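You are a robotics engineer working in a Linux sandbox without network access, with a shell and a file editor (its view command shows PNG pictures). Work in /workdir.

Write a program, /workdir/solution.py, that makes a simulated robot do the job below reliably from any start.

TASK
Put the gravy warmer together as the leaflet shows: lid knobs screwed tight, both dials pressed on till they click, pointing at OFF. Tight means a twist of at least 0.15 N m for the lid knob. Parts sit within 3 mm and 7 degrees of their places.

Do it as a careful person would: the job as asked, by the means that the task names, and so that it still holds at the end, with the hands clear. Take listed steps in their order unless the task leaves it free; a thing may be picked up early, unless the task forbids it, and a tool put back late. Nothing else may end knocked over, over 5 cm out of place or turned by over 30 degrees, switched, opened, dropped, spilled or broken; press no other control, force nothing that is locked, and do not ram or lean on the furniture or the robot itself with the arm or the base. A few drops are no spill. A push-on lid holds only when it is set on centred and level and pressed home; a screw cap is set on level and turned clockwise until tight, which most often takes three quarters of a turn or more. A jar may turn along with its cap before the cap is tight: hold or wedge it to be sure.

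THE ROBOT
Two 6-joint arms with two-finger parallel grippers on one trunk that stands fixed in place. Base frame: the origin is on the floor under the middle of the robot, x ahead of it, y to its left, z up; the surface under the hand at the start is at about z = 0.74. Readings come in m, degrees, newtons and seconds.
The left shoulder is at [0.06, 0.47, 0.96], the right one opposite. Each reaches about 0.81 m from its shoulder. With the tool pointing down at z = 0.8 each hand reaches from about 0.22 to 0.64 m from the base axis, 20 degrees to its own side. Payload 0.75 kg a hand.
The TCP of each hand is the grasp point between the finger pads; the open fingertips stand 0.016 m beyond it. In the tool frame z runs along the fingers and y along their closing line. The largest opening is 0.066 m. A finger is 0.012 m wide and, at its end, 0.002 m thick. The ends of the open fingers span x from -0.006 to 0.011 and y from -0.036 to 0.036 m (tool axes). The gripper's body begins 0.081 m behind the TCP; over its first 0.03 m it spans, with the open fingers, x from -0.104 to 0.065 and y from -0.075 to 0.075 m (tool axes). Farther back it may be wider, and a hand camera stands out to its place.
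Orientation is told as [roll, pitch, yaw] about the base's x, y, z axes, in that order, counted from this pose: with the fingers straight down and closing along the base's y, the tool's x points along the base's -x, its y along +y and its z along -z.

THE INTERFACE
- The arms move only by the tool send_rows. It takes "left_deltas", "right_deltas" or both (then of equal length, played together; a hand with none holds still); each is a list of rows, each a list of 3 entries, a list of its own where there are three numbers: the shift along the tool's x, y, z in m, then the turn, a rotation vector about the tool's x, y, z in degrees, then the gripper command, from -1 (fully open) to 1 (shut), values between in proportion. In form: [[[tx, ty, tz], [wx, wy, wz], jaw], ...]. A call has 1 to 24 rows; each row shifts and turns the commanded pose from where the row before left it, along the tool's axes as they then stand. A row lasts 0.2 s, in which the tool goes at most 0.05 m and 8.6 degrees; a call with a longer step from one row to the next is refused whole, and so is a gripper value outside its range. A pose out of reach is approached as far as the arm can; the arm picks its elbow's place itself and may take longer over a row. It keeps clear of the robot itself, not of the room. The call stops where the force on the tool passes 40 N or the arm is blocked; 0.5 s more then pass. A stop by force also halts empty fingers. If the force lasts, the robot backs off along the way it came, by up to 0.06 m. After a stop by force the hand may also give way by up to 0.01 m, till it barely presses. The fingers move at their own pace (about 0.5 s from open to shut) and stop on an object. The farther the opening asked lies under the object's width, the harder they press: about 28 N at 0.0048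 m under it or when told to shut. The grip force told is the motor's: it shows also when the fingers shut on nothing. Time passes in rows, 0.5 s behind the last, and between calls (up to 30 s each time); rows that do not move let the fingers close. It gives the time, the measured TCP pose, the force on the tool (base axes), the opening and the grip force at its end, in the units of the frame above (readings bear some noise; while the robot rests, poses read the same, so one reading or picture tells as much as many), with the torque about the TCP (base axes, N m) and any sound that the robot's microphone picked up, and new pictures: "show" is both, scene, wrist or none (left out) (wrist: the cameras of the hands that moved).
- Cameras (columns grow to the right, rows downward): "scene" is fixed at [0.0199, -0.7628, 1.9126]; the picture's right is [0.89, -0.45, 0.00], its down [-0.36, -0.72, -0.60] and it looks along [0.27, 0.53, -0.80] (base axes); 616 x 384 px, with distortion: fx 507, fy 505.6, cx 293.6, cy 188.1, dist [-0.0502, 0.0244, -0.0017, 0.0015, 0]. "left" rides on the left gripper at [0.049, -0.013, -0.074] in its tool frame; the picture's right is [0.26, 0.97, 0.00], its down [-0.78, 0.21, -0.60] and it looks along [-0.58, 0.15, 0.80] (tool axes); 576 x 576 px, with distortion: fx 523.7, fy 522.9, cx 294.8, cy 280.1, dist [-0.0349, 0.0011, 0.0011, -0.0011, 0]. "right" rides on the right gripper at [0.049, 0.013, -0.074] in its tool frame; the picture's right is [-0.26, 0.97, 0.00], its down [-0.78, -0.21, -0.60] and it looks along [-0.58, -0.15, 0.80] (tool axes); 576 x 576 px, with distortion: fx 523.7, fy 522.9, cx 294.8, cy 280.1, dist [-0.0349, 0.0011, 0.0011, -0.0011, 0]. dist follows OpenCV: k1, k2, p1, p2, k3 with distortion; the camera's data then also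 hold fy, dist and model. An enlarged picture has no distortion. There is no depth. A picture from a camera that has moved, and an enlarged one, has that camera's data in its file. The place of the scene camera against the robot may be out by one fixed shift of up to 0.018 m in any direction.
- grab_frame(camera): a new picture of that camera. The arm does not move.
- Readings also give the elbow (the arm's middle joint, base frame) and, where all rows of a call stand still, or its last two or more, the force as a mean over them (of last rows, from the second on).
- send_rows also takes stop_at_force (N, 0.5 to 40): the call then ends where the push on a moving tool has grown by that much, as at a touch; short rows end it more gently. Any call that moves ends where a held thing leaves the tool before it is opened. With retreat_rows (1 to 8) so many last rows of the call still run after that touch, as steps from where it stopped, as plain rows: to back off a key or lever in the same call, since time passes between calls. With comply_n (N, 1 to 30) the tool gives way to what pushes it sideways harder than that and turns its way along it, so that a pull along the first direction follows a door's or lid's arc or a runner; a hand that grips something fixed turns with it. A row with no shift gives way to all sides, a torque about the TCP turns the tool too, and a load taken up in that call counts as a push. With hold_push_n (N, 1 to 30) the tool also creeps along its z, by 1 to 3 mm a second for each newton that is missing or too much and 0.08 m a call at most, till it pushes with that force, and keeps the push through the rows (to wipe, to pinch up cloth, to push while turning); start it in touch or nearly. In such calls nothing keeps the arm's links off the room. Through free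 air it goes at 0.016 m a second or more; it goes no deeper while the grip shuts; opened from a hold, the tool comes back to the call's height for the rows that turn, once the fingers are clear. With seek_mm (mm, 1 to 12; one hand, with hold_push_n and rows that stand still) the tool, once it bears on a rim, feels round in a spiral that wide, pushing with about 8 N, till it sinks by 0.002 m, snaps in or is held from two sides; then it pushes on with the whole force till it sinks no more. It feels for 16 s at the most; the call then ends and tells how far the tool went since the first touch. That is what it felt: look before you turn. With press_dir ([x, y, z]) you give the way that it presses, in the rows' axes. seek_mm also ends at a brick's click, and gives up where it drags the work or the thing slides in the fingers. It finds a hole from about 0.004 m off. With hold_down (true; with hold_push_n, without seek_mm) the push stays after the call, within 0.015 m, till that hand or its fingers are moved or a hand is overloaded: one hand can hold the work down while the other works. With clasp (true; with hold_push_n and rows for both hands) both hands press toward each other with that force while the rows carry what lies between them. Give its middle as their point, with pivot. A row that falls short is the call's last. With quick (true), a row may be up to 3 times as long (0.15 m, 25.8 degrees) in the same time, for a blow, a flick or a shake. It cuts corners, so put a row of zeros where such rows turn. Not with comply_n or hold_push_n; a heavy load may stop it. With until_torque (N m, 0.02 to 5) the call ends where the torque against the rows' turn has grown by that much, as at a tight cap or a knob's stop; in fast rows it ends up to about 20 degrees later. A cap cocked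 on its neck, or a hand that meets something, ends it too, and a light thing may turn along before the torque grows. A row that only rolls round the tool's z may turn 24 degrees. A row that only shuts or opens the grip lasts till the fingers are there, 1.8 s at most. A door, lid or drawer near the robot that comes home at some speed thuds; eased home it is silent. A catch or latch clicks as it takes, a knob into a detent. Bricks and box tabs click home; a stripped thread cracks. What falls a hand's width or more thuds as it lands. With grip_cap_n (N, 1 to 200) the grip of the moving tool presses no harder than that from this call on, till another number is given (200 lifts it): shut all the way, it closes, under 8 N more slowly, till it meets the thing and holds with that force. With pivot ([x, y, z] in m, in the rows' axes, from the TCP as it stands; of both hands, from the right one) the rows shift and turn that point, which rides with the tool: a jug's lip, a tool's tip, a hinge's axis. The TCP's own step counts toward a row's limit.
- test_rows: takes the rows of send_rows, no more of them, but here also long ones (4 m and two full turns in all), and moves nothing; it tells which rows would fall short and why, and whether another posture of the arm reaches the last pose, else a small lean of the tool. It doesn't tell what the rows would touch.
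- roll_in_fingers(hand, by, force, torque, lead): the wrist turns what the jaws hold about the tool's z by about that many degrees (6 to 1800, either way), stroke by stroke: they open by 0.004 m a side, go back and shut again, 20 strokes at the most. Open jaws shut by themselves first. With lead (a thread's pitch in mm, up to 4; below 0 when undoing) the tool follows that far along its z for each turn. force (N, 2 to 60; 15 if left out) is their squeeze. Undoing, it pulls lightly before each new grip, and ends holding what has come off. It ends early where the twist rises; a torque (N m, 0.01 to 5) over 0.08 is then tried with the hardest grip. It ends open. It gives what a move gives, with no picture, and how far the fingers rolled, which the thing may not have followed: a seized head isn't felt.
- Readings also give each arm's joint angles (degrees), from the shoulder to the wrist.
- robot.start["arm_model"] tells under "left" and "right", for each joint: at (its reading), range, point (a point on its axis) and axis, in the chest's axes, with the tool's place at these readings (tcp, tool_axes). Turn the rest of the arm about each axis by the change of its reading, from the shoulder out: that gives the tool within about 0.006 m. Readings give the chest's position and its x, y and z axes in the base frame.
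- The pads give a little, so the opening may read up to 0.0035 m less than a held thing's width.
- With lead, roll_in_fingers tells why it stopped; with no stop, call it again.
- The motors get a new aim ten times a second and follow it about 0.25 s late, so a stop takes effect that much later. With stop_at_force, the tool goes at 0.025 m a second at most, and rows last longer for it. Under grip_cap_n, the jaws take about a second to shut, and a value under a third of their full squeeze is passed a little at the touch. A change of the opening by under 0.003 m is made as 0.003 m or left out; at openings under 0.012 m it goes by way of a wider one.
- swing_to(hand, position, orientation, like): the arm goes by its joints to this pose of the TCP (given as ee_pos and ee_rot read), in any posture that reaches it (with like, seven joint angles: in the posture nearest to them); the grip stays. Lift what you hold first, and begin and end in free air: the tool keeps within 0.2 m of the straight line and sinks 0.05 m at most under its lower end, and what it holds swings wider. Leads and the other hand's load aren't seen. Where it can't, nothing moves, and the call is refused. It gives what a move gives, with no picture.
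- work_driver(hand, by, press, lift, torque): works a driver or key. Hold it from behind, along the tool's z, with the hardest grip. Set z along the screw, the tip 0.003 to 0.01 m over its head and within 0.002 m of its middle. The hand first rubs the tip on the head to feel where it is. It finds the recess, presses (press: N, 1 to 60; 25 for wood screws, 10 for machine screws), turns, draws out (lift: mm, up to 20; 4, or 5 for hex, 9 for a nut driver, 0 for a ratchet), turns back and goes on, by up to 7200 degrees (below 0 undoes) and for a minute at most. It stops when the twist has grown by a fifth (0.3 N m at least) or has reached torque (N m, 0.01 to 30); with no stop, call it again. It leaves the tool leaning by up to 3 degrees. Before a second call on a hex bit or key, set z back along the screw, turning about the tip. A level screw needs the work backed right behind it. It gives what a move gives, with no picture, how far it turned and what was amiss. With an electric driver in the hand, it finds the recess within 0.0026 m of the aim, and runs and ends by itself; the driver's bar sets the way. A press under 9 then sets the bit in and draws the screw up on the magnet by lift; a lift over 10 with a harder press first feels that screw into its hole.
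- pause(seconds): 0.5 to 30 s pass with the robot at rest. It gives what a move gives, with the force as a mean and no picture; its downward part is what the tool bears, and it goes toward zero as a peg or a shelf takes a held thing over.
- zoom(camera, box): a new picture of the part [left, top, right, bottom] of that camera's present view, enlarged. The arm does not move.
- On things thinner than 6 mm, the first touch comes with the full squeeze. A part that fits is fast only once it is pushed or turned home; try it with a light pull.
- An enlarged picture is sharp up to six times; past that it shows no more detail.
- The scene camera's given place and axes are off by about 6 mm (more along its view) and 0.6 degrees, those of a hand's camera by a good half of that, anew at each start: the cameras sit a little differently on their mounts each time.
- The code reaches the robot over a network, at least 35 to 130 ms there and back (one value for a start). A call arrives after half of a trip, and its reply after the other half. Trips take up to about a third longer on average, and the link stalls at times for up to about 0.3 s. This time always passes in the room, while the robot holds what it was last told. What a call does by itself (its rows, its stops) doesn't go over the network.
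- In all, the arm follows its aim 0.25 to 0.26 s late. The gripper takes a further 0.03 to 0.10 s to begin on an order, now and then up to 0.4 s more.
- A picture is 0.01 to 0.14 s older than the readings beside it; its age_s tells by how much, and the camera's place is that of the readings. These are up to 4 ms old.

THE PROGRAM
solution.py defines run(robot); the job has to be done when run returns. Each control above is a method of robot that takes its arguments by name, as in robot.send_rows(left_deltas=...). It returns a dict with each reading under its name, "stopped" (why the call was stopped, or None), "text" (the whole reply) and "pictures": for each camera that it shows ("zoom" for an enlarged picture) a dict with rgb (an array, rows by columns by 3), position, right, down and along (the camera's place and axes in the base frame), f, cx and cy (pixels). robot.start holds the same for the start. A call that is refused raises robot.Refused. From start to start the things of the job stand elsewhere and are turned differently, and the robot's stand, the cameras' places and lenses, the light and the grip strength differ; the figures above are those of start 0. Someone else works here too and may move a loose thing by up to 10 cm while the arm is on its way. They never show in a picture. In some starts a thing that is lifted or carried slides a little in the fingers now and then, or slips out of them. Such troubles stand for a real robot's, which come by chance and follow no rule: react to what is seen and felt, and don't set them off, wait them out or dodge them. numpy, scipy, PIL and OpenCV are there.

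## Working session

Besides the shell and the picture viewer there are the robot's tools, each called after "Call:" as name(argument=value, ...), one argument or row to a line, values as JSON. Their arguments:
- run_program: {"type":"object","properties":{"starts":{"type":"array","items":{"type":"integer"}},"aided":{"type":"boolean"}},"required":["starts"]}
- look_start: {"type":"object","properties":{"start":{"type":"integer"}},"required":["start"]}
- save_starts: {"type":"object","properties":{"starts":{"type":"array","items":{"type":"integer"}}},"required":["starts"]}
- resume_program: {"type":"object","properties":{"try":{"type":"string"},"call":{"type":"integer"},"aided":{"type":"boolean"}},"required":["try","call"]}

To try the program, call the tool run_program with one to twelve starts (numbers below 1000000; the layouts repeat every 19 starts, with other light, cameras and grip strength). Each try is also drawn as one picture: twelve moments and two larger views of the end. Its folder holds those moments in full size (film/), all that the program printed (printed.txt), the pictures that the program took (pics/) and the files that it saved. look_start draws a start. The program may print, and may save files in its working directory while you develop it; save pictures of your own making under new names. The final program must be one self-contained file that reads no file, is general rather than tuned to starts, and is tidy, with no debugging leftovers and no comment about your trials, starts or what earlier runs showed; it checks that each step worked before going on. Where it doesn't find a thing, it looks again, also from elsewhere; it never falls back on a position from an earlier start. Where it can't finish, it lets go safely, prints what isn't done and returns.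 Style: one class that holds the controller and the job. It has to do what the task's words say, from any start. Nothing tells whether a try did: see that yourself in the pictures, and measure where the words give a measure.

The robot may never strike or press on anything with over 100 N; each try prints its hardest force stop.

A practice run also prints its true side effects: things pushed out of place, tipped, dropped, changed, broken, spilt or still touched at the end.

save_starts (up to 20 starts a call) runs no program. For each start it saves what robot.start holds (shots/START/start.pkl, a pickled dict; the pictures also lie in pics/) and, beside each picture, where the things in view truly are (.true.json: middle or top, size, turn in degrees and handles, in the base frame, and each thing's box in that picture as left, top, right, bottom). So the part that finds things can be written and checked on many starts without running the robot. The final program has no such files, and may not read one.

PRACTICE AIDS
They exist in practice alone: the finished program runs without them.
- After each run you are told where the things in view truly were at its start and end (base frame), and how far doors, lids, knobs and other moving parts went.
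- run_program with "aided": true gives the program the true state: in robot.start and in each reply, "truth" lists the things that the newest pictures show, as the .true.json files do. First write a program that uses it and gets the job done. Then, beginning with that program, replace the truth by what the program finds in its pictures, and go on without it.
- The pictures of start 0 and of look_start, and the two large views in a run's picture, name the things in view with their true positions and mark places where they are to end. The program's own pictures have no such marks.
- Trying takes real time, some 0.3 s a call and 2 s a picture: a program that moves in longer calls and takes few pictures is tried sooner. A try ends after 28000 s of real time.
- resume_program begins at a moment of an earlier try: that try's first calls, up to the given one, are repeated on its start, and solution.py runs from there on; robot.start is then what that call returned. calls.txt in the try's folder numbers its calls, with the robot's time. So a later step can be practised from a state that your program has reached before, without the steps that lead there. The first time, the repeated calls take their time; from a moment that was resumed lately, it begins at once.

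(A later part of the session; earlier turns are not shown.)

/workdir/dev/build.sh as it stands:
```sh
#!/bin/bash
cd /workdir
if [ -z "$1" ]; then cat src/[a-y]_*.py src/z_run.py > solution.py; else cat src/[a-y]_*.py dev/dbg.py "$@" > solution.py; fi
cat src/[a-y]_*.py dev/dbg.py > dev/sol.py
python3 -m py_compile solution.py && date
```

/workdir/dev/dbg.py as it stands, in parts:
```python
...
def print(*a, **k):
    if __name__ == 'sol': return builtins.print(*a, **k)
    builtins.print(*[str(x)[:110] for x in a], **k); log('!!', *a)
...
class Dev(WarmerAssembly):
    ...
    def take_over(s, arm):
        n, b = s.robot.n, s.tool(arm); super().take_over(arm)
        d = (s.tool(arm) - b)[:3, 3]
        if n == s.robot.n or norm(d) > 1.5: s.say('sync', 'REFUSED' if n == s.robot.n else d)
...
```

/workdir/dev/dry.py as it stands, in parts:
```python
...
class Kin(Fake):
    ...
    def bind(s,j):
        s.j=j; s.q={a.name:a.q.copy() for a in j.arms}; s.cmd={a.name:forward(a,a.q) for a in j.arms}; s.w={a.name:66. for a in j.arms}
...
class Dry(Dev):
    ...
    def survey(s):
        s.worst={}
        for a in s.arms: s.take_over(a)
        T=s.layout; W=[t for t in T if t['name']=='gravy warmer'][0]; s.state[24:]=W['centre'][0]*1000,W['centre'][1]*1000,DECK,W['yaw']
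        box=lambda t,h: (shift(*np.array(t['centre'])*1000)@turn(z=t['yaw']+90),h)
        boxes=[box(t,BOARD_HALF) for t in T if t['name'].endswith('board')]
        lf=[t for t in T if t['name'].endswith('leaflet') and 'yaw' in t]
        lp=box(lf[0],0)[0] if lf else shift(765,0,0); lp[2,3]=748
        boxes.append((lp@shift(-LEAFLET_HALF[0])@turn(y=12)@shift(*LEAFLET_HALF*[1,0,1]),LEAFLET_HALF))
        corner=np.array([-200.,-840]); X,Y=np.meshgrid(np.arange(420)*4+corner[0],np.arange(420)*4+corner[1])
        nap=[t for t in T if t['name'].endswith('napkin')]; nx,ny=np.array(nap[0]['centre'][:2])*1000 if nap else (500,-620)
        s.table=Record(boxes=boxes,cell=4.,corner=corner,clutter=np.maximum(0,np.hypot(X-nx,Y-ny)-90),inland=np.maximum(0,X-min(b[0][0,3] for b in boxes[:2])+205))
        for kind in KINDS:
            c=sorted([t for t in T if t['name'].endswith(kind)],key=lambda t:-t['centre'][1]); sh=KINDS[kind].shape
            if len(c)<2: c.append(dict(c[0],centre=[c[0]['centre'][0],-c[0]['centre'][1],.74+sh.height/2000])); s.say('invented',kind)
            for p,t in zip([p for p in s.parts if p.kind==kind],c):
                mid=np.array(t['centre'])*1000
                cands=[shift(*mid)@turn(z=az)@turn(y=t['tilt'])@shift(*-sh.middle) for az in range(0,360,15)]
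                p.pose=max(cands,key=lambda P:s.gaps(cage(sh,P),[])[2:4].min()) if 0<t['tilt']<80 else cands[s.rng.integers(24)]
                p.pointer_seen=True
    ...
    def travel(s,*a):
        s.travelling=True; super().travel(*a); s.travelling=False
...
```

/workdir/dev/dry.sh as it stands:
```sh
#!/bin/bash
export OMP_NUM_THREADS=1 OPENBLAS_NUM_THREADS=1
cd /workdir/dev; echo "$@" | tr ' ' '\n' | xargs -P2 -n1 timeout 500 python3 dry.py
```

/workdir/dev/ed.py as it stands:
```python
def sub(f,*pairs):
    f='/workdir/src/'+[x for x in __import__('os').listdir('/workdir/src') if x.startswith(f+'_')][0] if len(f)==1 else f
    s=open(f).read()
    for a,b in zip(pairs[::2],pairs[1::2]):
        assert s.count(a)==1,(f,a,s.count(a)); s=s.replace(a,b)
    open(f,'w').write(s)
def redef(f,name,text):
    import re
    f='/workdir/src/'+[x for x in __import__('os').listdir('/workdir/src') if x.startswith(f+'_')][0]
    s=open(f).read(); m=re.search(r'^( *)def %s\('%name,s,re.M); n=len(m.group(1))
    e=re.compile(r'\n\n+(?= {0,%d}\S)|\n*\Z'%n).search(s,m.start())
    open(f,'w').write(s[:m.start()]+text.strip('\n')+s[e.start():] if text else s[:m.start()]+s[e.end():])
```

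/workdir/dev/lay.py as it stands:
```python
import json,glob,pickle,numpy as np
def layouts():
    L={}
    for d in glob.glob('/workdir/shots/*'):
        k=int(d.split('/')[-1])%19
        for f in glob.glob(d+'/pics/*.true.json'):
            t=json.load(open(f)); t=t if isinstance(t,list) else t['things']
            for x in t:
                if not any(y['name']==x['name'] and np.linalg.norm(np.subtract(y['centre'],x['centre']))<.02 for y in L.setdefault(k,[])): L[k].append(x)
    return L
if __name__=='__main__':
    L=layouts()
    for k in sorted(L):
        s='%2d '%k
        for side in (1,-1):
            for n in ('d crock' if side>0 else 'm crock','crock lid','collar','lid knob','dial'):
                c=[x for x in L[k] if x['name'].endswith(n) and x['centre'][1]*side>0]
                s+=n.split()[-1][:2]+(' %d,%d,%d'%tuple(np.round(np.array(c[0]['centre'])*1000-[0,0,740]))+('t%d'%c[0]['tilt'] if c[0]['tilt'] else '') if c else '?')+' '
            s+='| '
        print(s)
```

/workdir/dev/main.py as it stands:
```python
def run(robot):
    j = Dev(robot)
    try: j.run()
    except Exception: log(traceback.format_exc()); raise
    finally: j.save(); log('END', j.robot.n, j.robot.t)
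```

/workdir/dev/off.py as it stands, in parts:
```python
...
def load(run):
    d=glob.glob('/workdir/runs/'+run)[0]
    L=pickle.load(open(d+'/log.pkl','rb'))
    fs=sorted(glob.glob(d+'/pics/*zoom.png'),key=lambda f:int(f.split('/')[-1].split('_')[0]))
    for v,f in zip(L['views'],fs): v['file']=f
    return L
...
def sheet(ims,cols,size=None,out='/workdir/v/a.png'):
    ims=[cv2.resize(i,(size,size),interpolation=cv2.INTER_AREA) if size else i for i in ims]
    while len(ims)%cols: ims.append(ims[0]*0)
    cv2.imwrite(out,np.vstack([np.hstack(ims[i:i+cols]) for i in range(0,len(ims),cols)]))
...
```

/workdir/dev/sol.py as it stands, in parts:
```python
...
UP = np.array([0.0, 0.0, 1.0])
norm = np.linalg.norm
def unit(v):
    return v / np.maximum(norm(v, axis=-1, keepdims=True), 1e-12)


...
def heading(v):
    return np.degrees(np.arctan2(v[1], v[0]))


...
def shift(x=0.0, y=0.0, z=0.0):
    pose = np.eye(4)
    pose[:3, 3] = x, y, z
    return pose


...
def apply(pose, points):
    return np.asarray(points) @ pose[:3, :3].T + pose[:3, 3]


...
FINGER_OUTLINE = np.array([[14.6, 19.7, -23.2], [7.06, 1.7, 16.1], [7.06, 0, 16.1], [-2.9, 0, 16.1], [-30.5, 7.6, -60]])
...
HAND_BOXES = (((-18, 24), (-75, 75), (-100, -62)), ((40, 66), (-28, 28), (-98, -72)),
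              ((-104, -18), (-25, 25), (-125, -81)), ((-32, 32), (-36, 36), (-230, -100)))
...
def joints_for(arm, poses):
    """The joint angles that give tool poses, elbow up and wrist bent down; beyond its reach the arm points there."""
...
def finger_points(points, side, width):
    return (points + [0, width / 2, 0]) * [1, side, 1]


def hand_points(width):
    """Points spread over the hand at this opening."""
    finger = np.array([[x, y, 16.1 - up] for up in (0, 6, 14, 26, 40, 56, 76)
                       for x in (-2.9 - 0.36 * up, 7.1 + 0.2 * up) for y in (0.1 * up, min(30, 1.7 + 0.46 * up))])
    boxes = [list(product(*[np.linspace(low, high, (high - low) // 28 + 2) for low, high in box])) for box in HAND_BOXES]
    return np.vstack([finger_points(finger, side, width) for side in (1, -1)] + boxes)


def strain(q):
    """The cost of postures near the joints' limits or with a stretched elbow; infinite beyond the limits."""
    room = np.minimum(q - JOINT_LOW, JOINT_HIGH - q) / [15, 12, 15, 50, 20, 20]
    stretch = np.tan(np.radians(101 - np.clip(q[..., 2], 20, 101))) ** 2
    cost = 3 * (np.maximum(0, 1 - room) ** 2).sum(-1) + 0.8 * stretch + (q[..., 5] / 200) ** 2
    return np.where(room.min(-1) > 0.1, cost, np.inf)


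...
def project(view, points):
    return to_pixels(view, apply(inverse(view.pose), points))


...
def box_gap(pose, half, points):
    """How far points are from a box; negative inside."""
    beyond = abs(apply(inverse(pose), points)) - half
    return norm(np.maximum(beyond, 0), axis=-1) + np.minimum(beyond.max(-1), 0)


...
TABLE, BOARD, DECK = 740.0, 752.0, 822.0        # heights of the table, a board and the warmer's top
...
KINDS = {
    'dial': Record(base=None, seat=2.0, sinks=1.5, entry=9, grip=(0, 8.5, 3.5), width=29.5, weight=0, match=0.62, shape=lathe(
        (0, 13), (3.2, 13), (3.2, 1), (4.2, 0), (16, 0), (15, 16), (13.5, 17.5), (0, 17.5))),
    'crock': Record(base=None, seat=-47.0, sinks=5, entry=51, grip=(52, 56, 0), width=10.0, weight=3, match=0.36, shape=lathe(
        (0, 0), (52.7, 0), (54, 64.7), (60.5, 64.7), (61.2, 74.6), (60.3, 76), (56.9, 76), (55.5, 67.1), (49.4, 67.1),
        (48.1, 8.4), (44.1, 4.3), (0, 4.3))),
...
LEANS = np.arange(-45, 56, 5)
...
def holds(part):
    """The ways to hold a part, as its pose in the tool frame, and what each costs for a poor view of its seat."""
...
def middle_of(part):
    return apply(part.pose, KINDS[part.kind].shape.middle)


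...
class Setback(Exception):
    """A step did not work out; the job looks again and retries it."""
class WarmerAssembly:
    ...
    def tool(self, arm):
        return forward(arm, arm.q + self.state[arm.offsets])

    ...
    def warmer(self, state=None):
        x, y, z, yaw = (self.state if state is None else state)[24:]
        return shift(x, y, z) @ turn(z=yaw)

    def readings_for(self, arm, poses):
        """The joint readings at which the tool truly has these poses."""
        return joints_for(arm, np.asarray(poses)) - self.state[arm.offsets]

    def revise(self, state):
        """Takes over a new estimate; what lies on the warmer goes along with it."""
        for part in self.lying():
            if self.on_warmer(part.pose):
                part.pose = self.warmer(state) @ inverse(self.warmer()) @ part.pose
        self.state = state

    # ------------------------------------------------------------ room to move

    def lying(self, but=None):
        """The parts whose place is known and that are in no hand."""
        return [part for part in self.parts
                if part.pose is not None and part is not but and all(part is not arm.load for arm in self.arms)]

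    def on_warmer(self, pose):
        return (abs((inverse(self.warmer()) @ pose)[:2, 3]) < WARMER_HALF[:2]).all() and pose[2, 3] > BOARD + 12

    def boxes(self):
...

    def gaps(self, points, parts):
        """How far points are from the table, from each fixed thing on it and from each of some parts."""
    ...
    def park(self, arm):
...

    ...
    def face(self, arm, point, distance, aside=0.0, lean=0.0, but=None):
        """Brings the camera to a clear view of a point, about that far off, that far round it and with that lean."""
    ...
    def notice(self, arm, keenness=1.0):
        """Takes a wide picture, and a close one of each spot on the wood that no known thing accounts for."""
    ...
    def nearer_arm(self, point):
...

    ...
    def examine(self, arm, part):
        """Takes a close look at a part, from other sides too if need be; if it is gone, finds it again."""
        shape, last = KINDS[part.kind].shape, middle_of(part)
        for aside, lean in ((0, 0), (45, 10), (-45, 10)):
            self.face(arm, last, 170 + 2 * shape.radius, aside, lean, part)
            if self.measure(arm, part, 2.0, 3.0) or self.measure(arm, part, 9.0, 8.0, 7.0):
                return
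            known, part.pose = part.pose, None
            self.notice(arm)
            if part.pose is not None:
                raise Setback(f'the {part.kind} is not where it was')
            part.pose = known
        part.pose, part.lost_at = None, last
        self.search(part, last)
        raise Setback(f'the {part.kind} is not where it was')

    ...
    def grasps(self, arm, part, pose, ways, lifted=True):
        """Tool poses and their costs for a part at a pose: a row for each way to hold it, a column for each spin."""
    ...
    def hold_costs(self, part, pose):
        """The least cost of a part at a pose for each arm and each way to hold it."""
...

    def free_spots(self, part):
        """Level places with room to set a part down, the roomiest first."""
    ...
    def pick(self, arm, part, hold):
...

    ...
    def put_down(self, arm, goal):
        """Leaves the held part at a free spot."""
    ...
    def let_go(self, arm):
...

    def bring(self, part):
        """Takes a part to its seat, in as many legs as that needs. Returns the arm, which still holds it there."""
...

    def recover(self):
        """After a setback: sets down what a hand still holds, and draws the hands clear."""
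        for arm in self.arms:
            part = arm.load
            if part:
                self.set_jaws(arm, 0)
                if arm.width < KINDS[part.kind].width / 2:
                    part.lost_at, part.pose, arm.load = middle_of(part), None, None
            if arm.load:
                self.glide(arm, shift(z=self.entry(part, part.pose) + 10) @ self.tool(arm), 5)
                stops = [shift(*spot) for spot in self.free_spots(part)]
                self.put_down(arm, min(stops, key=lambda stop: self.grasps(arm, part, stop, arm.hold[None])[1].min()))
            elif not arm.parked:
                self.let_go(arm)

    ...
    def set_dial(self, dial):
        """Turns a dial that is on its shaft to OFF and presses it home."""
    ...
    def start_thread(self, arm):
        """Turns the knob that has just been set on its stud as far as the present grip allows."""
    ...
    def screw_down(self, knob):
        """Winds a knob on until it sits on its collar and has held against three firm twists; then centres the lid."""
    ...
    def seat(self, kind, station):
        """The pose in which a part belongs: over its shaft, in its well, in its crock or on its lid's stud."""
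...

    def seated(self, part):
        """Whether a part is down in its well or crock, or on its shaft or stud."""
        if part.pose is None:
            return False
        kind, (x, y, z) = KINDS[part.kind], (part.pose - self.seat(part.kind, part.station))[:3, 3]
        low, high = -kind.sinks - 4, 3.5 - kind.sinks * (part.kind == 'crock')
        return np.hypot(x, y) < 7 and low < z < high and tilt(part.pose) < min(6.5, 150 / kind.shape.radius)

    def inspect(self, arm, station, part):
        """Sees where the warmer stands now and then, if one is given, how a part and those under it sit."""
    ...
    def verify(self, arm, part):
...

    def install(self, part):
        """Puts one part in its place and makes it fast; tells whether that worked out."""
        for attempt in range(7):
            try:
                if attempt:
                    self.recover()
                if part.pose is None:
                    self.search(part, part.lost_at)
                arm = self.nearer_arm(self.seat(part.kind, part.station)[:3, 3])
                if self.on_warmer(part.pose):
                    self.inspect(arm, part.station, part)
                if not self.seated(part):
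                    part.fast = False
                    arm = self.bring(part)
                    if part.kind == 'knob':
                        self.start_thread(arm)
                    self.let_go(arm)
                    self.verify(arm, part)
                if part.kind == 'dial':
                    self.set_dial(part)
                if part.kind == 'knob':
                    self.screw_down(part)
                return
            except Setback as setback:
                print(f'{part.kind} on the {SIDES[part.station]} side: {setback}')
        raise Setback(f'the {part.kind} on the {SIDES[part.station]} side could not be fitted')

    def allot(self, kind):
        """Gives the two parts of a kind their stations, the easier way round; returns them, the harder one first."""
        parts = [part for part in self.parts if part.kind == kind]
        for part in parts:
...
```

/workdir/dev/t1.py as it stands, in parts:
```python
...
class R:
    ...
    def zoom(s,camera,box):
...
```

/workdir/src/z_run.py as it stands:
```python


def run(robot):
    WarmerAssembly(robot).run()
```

```bash
cd /workdir/dev && python3 - <<'E'
from off import *
from lay import layouts
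for t in layouts()[10]:
    if 'leaflet' in t['name'] or 'board' in t['name'] or 'stand' in t['name'] or 'collar' in t['name']: print({k:v for k,v in t.items() if k!='box'})
im=cv2.imread('/workdir/shots/10/pics/000_scene.png'); print(im.shape)
cv2.imwrite('/workdir/v/a.png',cv2.resize(im[60:330,130:500],None,fx=2.6,fy=2.6,interpolation=cv2.INTER_CUBIC))
E
ls ../runs | grep -E "start(10|29|48|67|86|105)$"
```

```text
{'name': 'knob collar', 'centre': [0.524, 0.372, 0.757], 'size': [0.027, 0.028, 0.01], 'yaw': 106.0, 'tilt': 0, 'foot_top_z': [0.752, 0.762]}
{'name': 'knob collar', 'centre': [0.571, -0.17, 0.745], 'size': [0.027, 0.028, 0.01], 'yaw': -84.0, 'tilt': 0, 'foot_top_z': [0.74, 0.75]}
{'name': 'right crock board', 'centre': [0.414, -0.337, 0.746], 'size': [0.22, 0.3, 0.012], 'yaw': -92.0, 'tilt': 0, 'foot_top_z': [0.74, 0.752]}
{'name': 'left crock board', 'centre': [0.43, 0.275, 0.746], 'size': [0.22, 0.3, 0.012], 'yaw': -90.0, 'tilt': 0, 'foot_top_z': [0.74, 0.752]}
{'name': 'warmer leaflet', 'centre': [0.743, -0.066, 0.873], 'size': [0.42, 0.193, 0.265], 'yaw': -100.0, 'tilt': 0, 'foot_top_z': [0.74, 1.005]}
(384, 616, 3)
015_start67
016_start105
```

View /workdir/v/a.png

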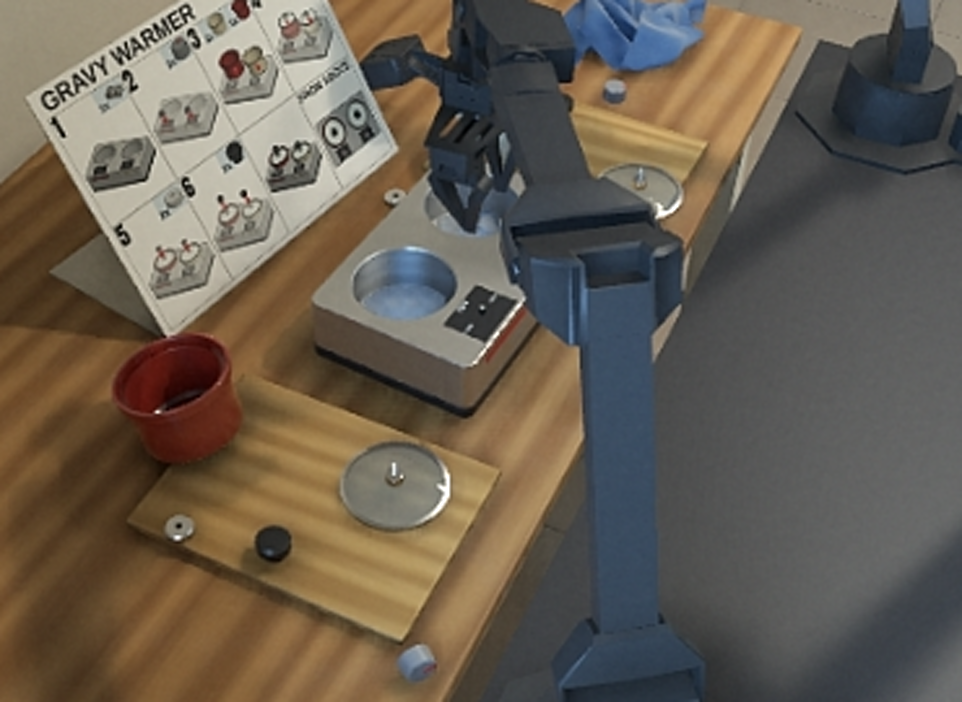

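```bash
cd /workdir/dev && cat > w5.py <<'E'
from dry import *
L=layouts(); r=Kin(); j=Dry(r); r.bind(j); j.layout=L[10]; j.survey()
for k in ('dial','crock','lid'):
    for p in j.parts:
        if p.kind==k: p.station=p.index; p.pose=j.seat(k,p.index)@shift(z=-KINDS[k].sinks)
p=[p for p in j.parts if p.kind=='collar'][1]; a=j.arms[1]; ways=holds(p)[0]
T,c=j.grasps(a,p,p.pose,ways)
for i in np.argsort(c.ravel())[:10]:
    w,s=divmod(i,36); t=T[w,s]; g=j.gaps(apply(t,hand_points(46.5)),[x for x in j.lying(p) if x.station==1])
    print(LEANS[w],round(heading(-t[:3,0])),'%.1f'%c[w,s],'strain %.1f'%strain(j.readings_for(a,t)),j.readings_for(a,t).round(),g.min(1)[[0,1,4,7,8]])
E
python3 w5.py
```

```text
-5 175 19.7 strain 2.7 [  32.   61.   47.   -3.   68. -142.] [ 3.1  9.  14.8  1.8  3.8]
-5 -175 21.7 strain 2.7 [  31.   60.   49.   -2.   67. -153.] [ 3.1  9.  11.8 -0.3  5. ]
-5 165 22.7 strain 3.0 [  32.   62.   46.   -4.   69. -132.] [ 3.1 10.9 14.8 -0.6  3.5]
-5 -165 23.0 strain 4.3 [  31.   60.   49.   -2.   66. -163.] [ 3.1  2.5 10.6  2.2  8.9]
-5 155 25.9 strain 3.5 [  32.   63.   44.   -4.   71. -122.] [ 3.1  5.6 11.8 -0.6  3.7]
-10 -175 26.8 strain 1.4 [  32.   56.   57.   -5.   58. -150.] [ 2.8  4.  20.3  3.  -1.1]
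-10 165 27.9 strain 1.6 [  33.   58.   53.   -8.   62. -128.] [ 2.8  6.3 23.6  1.6 -2. ]
-10 -165 28.2 strain 2.8 [  31.   56.   58.   -3.   56. -162.] [ 2.8  0.3 18.6  0.2  6. ]
-35 -115 30.0 strain 0.4 [ 22.  49.  81.  47.  32. 101.] [ 2.  -5.4  4.2  8.4 15.6]
-10 155 31.3 strain 2.1 [  34.   60.   50.   -9.   65. -118.] [ 2.8  3.4 20.3  0.2 -1.2]
```

```bash
cd /workdir/dev && cat > z2.py <<'E'
def run(robot):
    j = Dev(robot); L, R = j.arms; out = []
    for a in j.arms: j.take_over(a); a.parked = False; j.park(a)
    s = robot.start['pictures']['scene']; P = np.array([430., 0, 1130]); y = unit(P - s['position'] * 1000)
    z = unit(np.array([.55, -.75, -.36])); z = unit(z - y * (z @ y))
    for k, yy in enumerate((y, unit(np.cross(UP, z)))):
        T = shift(*P); T[:3, :3] = np.c_[np.cross(yy, z), yy, z]
        print(joints_for(L, T)); j.travel(L, T); T = j.tool(L)
        c = apply(T, [-15, 0, -90]) / 1000 - s['position']; u, v = np.array([c @ s['right'], c @ s['down']]) / (c @ s['along']) * s['f'] + [s['cx'], s['cy']]
        p = robot.zoom(camera='scene', box=[int(u - 75), int(v - 75), int(u + 75), int(v + 75)])['pictures']['zoom']
        out.append((T, p))
    pickle.dump(out, open('z.pkl', 'wb'))
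E
./build.sh dev/z2.py
```

```text
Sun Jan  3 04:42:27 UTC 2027
```

Call:
run_program(
  starts=[0],
  aided=true,
)

```text
start 0: the program crashed; ended at 13 s after 6 calls; force stops 0; side effects: none; picture: runs/018_start0/film.png
truly, at the start (base frame, m): gravy warmer middle [0.463, -0.012, 0.786], turned -16.0 degrees; red crock middle [0.564, 0.296, 0.79], turned -94.0 degrees; crock lid middle [0.352, 0.32, 0.772], turned -120.0 degrees; cream crock middle [0.555, -0.247, 0.79], turned -90.0 degrees; crock lid middle [0.402, -0.247, 0.772], turned -90.0 degrees; knob collar middle [0.62, -0.341, 0.757], turned -37.0 degrees; heat dial middle [0.385, 0.473, 0.749], turned 70.0 degrees; lid knob middle [0.509, -0.374, 0.765], turned -54.0 degrees; heat dial middle [0.42, -0.44, 0.749], turned -100.0 degrees; left crock board middle [0.492, 0.339, 0.746], turned -94.0 degrees; right crock board middle [0.48, -0.285, 0.746], turned -90.0 degrees
truly, at the end (base frame, m): gravy warmer middle [0.463, -0.012, 0.786], turned -16.0 degrees; red crock middle [0.564, 0.296, 0.79], turned -94.0 degrees; crock lid middle [0.352, 0.32, 0.772], turned -120.0 degrees; cream crock middle [0.555, -0.247, 0.79], turned -90.0 degrees; crock lid middle [0.402, -0.247, 0.772], turned -90.0 degrees; knob collar middle [0.62, -0.341, 0.757], turned -37.0 degrees; lid knob middle [0.497, 0.417, 0.765], turned -94.0 degrees; heat dial middle [0.385, 0.473, 0.749], turned 70.0 degrees; lid knob middle [0.509, -0.374, 0.765], turned -54.0 degrees; heat dial middle [0.42, -0.44, 0.749], turned -100.0 degrees; blue napkin middle [0.496, -0.59, 0.759], its own corners [[0.532, -0.484, 0.741], [0.586, -0.597, 0.741], [0.408, -0.671, 0.742], [0.48, -0.6,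 0.784]], 24% lying open; right crock board middle [0.48, -0.285, 0.746], turned -90.0 degrees; warmer leaflet middle [0.764, -0.019, 0.873], turned -90.0 degrees
[-52.   11.2  85.1   1.7  17.2 -48.8]
Traceback (most recent call last):
  File "solution.py", line 1762, in run
    p = robot.zoom(camera='scene', box=[int(u - 75), int(v - 75), int(u + 75), int(v + 75)])['pictures']['zoom']
        ~~~~~~~~~~^^^^^^^^^^^^^^^^^^^^^^^^^^^^^^^^^^^^^^^^^^^^^^^^^^^^^^^^^^^^^^^^^^^^^^^^^^
Refused: -15 is not a number from 0 to 384
```

```bash
cd /workdir/dev && sed -i 's/box=\[int(u - 75), int(v - 75), int(u + 75), int(v + 75)\]/box=[int(u - 75), max(0, int(v - 75)), int(u + 75), max(0, int(v - 75)) + 150]/; s/430., 0, 1130/430., 0, 1090/' z2.py && ./build.sh dev/z2.py
```

```text
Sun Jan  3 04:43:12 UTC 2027
```

Call:
run_program(
  starts=[0],
  aided=true,
)

```text
start 0: the program ran to its end; ended at 16 s after 8 calls; force stops 0; side effects: none; picture: runs/019_start0/film.png
truly, at the start (base frame, m): gravy warmer middle [0.463, -0.012, 0.786], turned -16.0 degrees; red crock middle [0.564, 0.296, 0.79], turned -94.0 degrees; crock lid middle [0.352, 0.32, 0.772], turned -120.0 degrees; cream crock middle [0.555, -0.247, 0.79], turned -90.0 degrees; crock lid middle [0.402, -0.247, 0.772], turned -90.0 degrees; knob collar middle [0.62, -0.341, 0.757], turned -37.0 degrees; heat dial middle [0.385, 0.473, 0.749], turned 70.0 degrees; lid knob middle [0.509, -0.374, 0.765], turned -54.0 degrees; heat dial middle [0.42, -0.44, 0.749], turned -100.0 degrees; left crock board middle [0.492, 0.339, 0.746], turned -94.0 degrees; right crock board middle [0.48, -0.285, 0.746], turned -90.0 degrees
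truly, at the end (base frame, m): gravy warmer middle [0.463, -0.012, 0.786], turned -16.0 degrees; red crock middle [0.564, 0.296, 0.79], turned -94.0 degrees; crock lid middle [0.352, 0.32, 0.772], turned -120.0 degrees; knob collar middle [0.574, 0.429, 0.757], turned 109.0 degrees; cream crock middle [0.555, -0.247, 0.79], turned -90.0 degrees; crock lid middle [0.402, -0.247, 0.772], turned -90.0 degrees; knob collar middle [0.62, -0.341, 0.757], turned -37.0 degrees; lid knob middle [0.497, 0.417, 0.765], turned -94.0 degrees; heat dial middle [0.385, 0.473, 0.749], turned 70.0 degrees; lid knob middle [0.509, -0.374, 0.765], turned -54.0 degrees; heat dial middle [0.42, -0.44, 0.749], turned -100.0 degrees; blue napkin middle [0.496, -0.59, 0.759], its own corners [[0.532, -0.484, 0.741], [0.586, -0.597, 0.741], [0.408, -0.671, 0.742], [0.48, -0.6, 0.784]], 24% lying open; right crock board middle [0.48, -0.285, 0.746], turned -90.0 degrees; warmer leaflet middle [0.764, -0.019, 0.873], turned -90.0 degrees
[-51.7  12.5  91.4  -1.9   9.1 -46.4]
[-51.7  12.5  91.4  -1.9   9.1   2.1]
```

```bash
cd /workdir/dev && cat > w6.py <<'E'
from off import *
ims=[]
for T,p in pickle.load(open('/workdir/runs/019_start0/z.pkl','rb')):
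    C=shift(*p['position']*1000); C[:3,:3]=np.c_[p['right'],p['down'],p['along']]
    v=Record(pose=C,focal=p['f'],centre=np.array([p['cx'],p['cy']])); im=(255*(p['rgb'][...,::-1]/255.)**.6).astype(np.uint8).copy()
    for box in HAND_BOXES:
        c=np.array(list(product(*box))); px=project(v,apply(T,c)).astype(int)
        for a in range(8):
            for b in (1,2,4):
                if a&b: cv2.line(im,tuple(px[a].tolist()),tuple(px[a^b].tolist()),(0,255,0),1,cv2.LINE_AA)
    for s in (1,-1): cv2.polylines(im,[project(v,apply(T,finger_points(FINGER_OUTLINE,s,66))).astype(np.int32)],False,(0,255,255),1,cv2.LINE_AA)
    ims.append(im)
sheet(ims,2,600)
E
python3 w6.py
```

```text
(no output)
```

View /workdir/v/a.png

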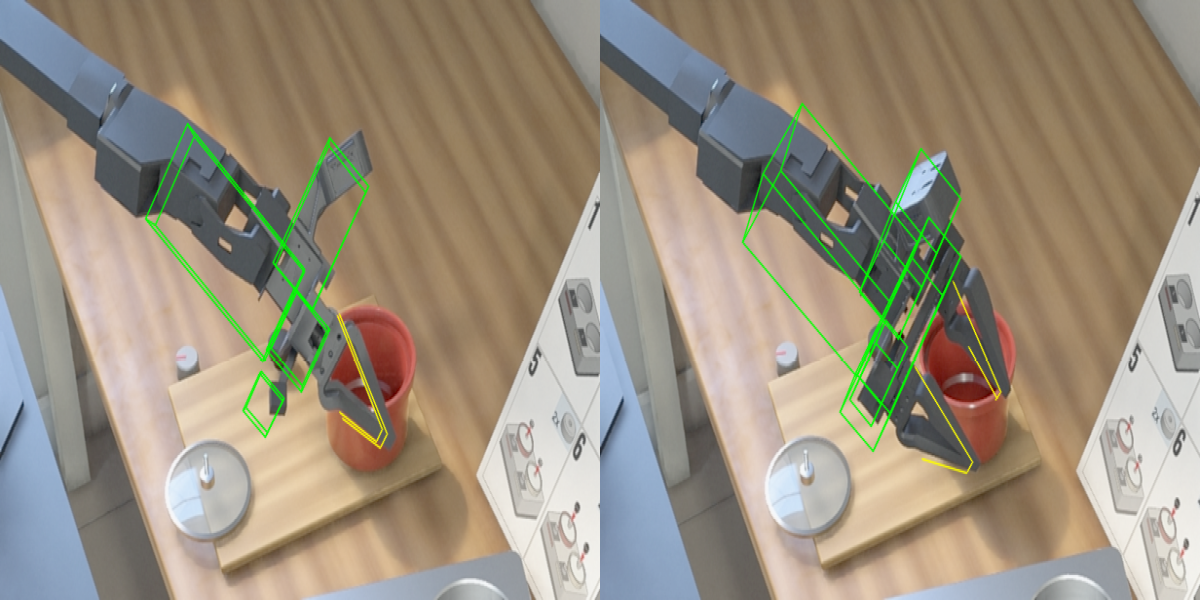

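```bash
cd /workdir/dev && cat > e3.py <<'E'
from ed import *
sub('f','''    def recover(self):''','''    def move_out(self, part):
        """Takes a part from a tight place beside the warmer, where the crocks would leave the hand too little room."""
        costs = self.hold_costs(part, part.pose)
        if box_gap(*self.boxes()[0], middle_of(part)) < 70 and costs.min() > 4:
            stops = [shift(*spot) for spot in self.free_spots(part) if box_gap(*self.boxes()[0], spot) > 70]
            costs = np.array([costs + self.hold_costs(part, stop) for stop in stops])
            stop, arm, way = np.unravel_index(costs.argmin(), costs.shape)
            self.examine(self.arms[arm], part)
            self.pick(self.arms[arm], part, holds(part)[0][way])
            self.put_down(self.arms[arm], stops[stop])

    def recover(self):''')
redef('g','install','''
    def install(self, part):
        """Puts one part in its place, unless it is there already, and makes it fast."""
        if self.on_warmer(part.pose):
            self.inspect(self.nearer_arm(middle_of(part)), part.station, part)
        if not self.seated(part):
            part.fast = False
            arm = self.bring(part)
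            if part.kind == 'knob':
                self.start_thread(arm)
            self.let_go(arm)
            self.verify(arm, part)
        if part.kind == 'dial':
            self.set_dial(part)
        if part.kind == 'knob':
            self.screw_down(part)

    def persist(self, step, part):
        """Does a step with a part; after a setback it frees the hands, finds what is missing and tries again."""
        for attempt in range(8):
            try:
                if attempt:
                    self.recover()
                if part.pose is None:
                    self.search(part)
                return step(part)
            except Setback as setback:
                print(f'Trying again: {setback}.')
        raise Setback(f'the {part.kind} could not be fitted')
''')
sub('g','''            if part.pose is None:
                self.search(part, self.warmer()[:3, 3])
''','''            self.persist(middle_of, part)
''','''            for kind in KINDS:
                for part in self.allot(kind):
                    self.install(part)
''','''            for part in self.lying():
                if KINDS[part.kind].base:
                    self.persist(self.move_out, part)
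            for kind in KINDS:
                for part in self.allot(kind):
                    self.persist(self.install, part)
''')
sub('g','self.persist(middle_of, part)','self.persist(self.search, part)','''                if part.pose is None:
                    self.search(part)
''','''                self.search(part)
''')
redef('e','search','''
    def search(self, part):
        """If a part is missing, looks for it where it was lost and then all over the table."""
        near = self.warmer()[:3, 3] if part.lost_at is None else part.lost_at
        places = [near] + sorted((np.array([x, y, BOARD]) for x in (330, 490, 650) for y in np.linspace(-520, 520, 7)),
                                 key=lambda place: norm(place - near))
        for aside, place in product((0, 50, -50), places):
            if part.pose is not None:
                return
            arm = self.nearer_arm(place)
            self.face(arm, np.r_[place[:2], BOARD], 380, aside, -20)
            self.notice(arm, keenness=1.7)
        raise Setback(f'a {part.kind} is nowhere to be seen')
''')
sub('e','''        self.search(part, last)
''','')
E
python3 e3.py && cd .. && dev/build.sh dev/main.py && dev/dry.sh 10 5; grep -m3 "put_down\|route collar" v/dry10.txt; free -m
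```

```text
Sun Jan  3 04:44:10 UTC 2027
== 5 cpu 37 sim 1122 calls 574 {('point_at_off', 'dial'): -0.2, ('', 'knob'): -1.0, ('screw_down/wind', 'knob'): -1.0}
25   stance right lean 0 270.0 550.0
105  route crock 1 cost 1.2 right lean 20 direct 0.7s
129  route crock 0 cost 0.9 left lean 20 direct 0.7s
269   stance right lean 40 0.0 90.0
440   stance left lean 35 260.0 380.0
The gravy warmer is put together.
== 10 cpu 45 sim 1092 calls 531 {('', 'collar'): -3.2, ('point_at_off', 'dial'): -0.6, ('', 'knob'): -0.8, ('screw_down/wind', 'knob'): -1.0}
92   stance right lean -20 260.0 560.0
128  route crock 0 cost 1.1 left lean 20 direct 0.7s
152  route crock 1 cost 0.6 right lean 10 direct 1.1s
288   stance left lean 35 250.0 370.0
441   stance right lean -5 260.0 550.0
The gravy warmer is put together.
13 > put_down right t=21
222 route collar 0 cost 1.1 left lean 20 direct 0.5s
222 route collar 1 cost 1.3 right lean 0 direct 0.6s
               total        used        free      shared  buff/cache   available
Mem:            3984         362        3481          13         367        3621
Swap:              0           0           0
```

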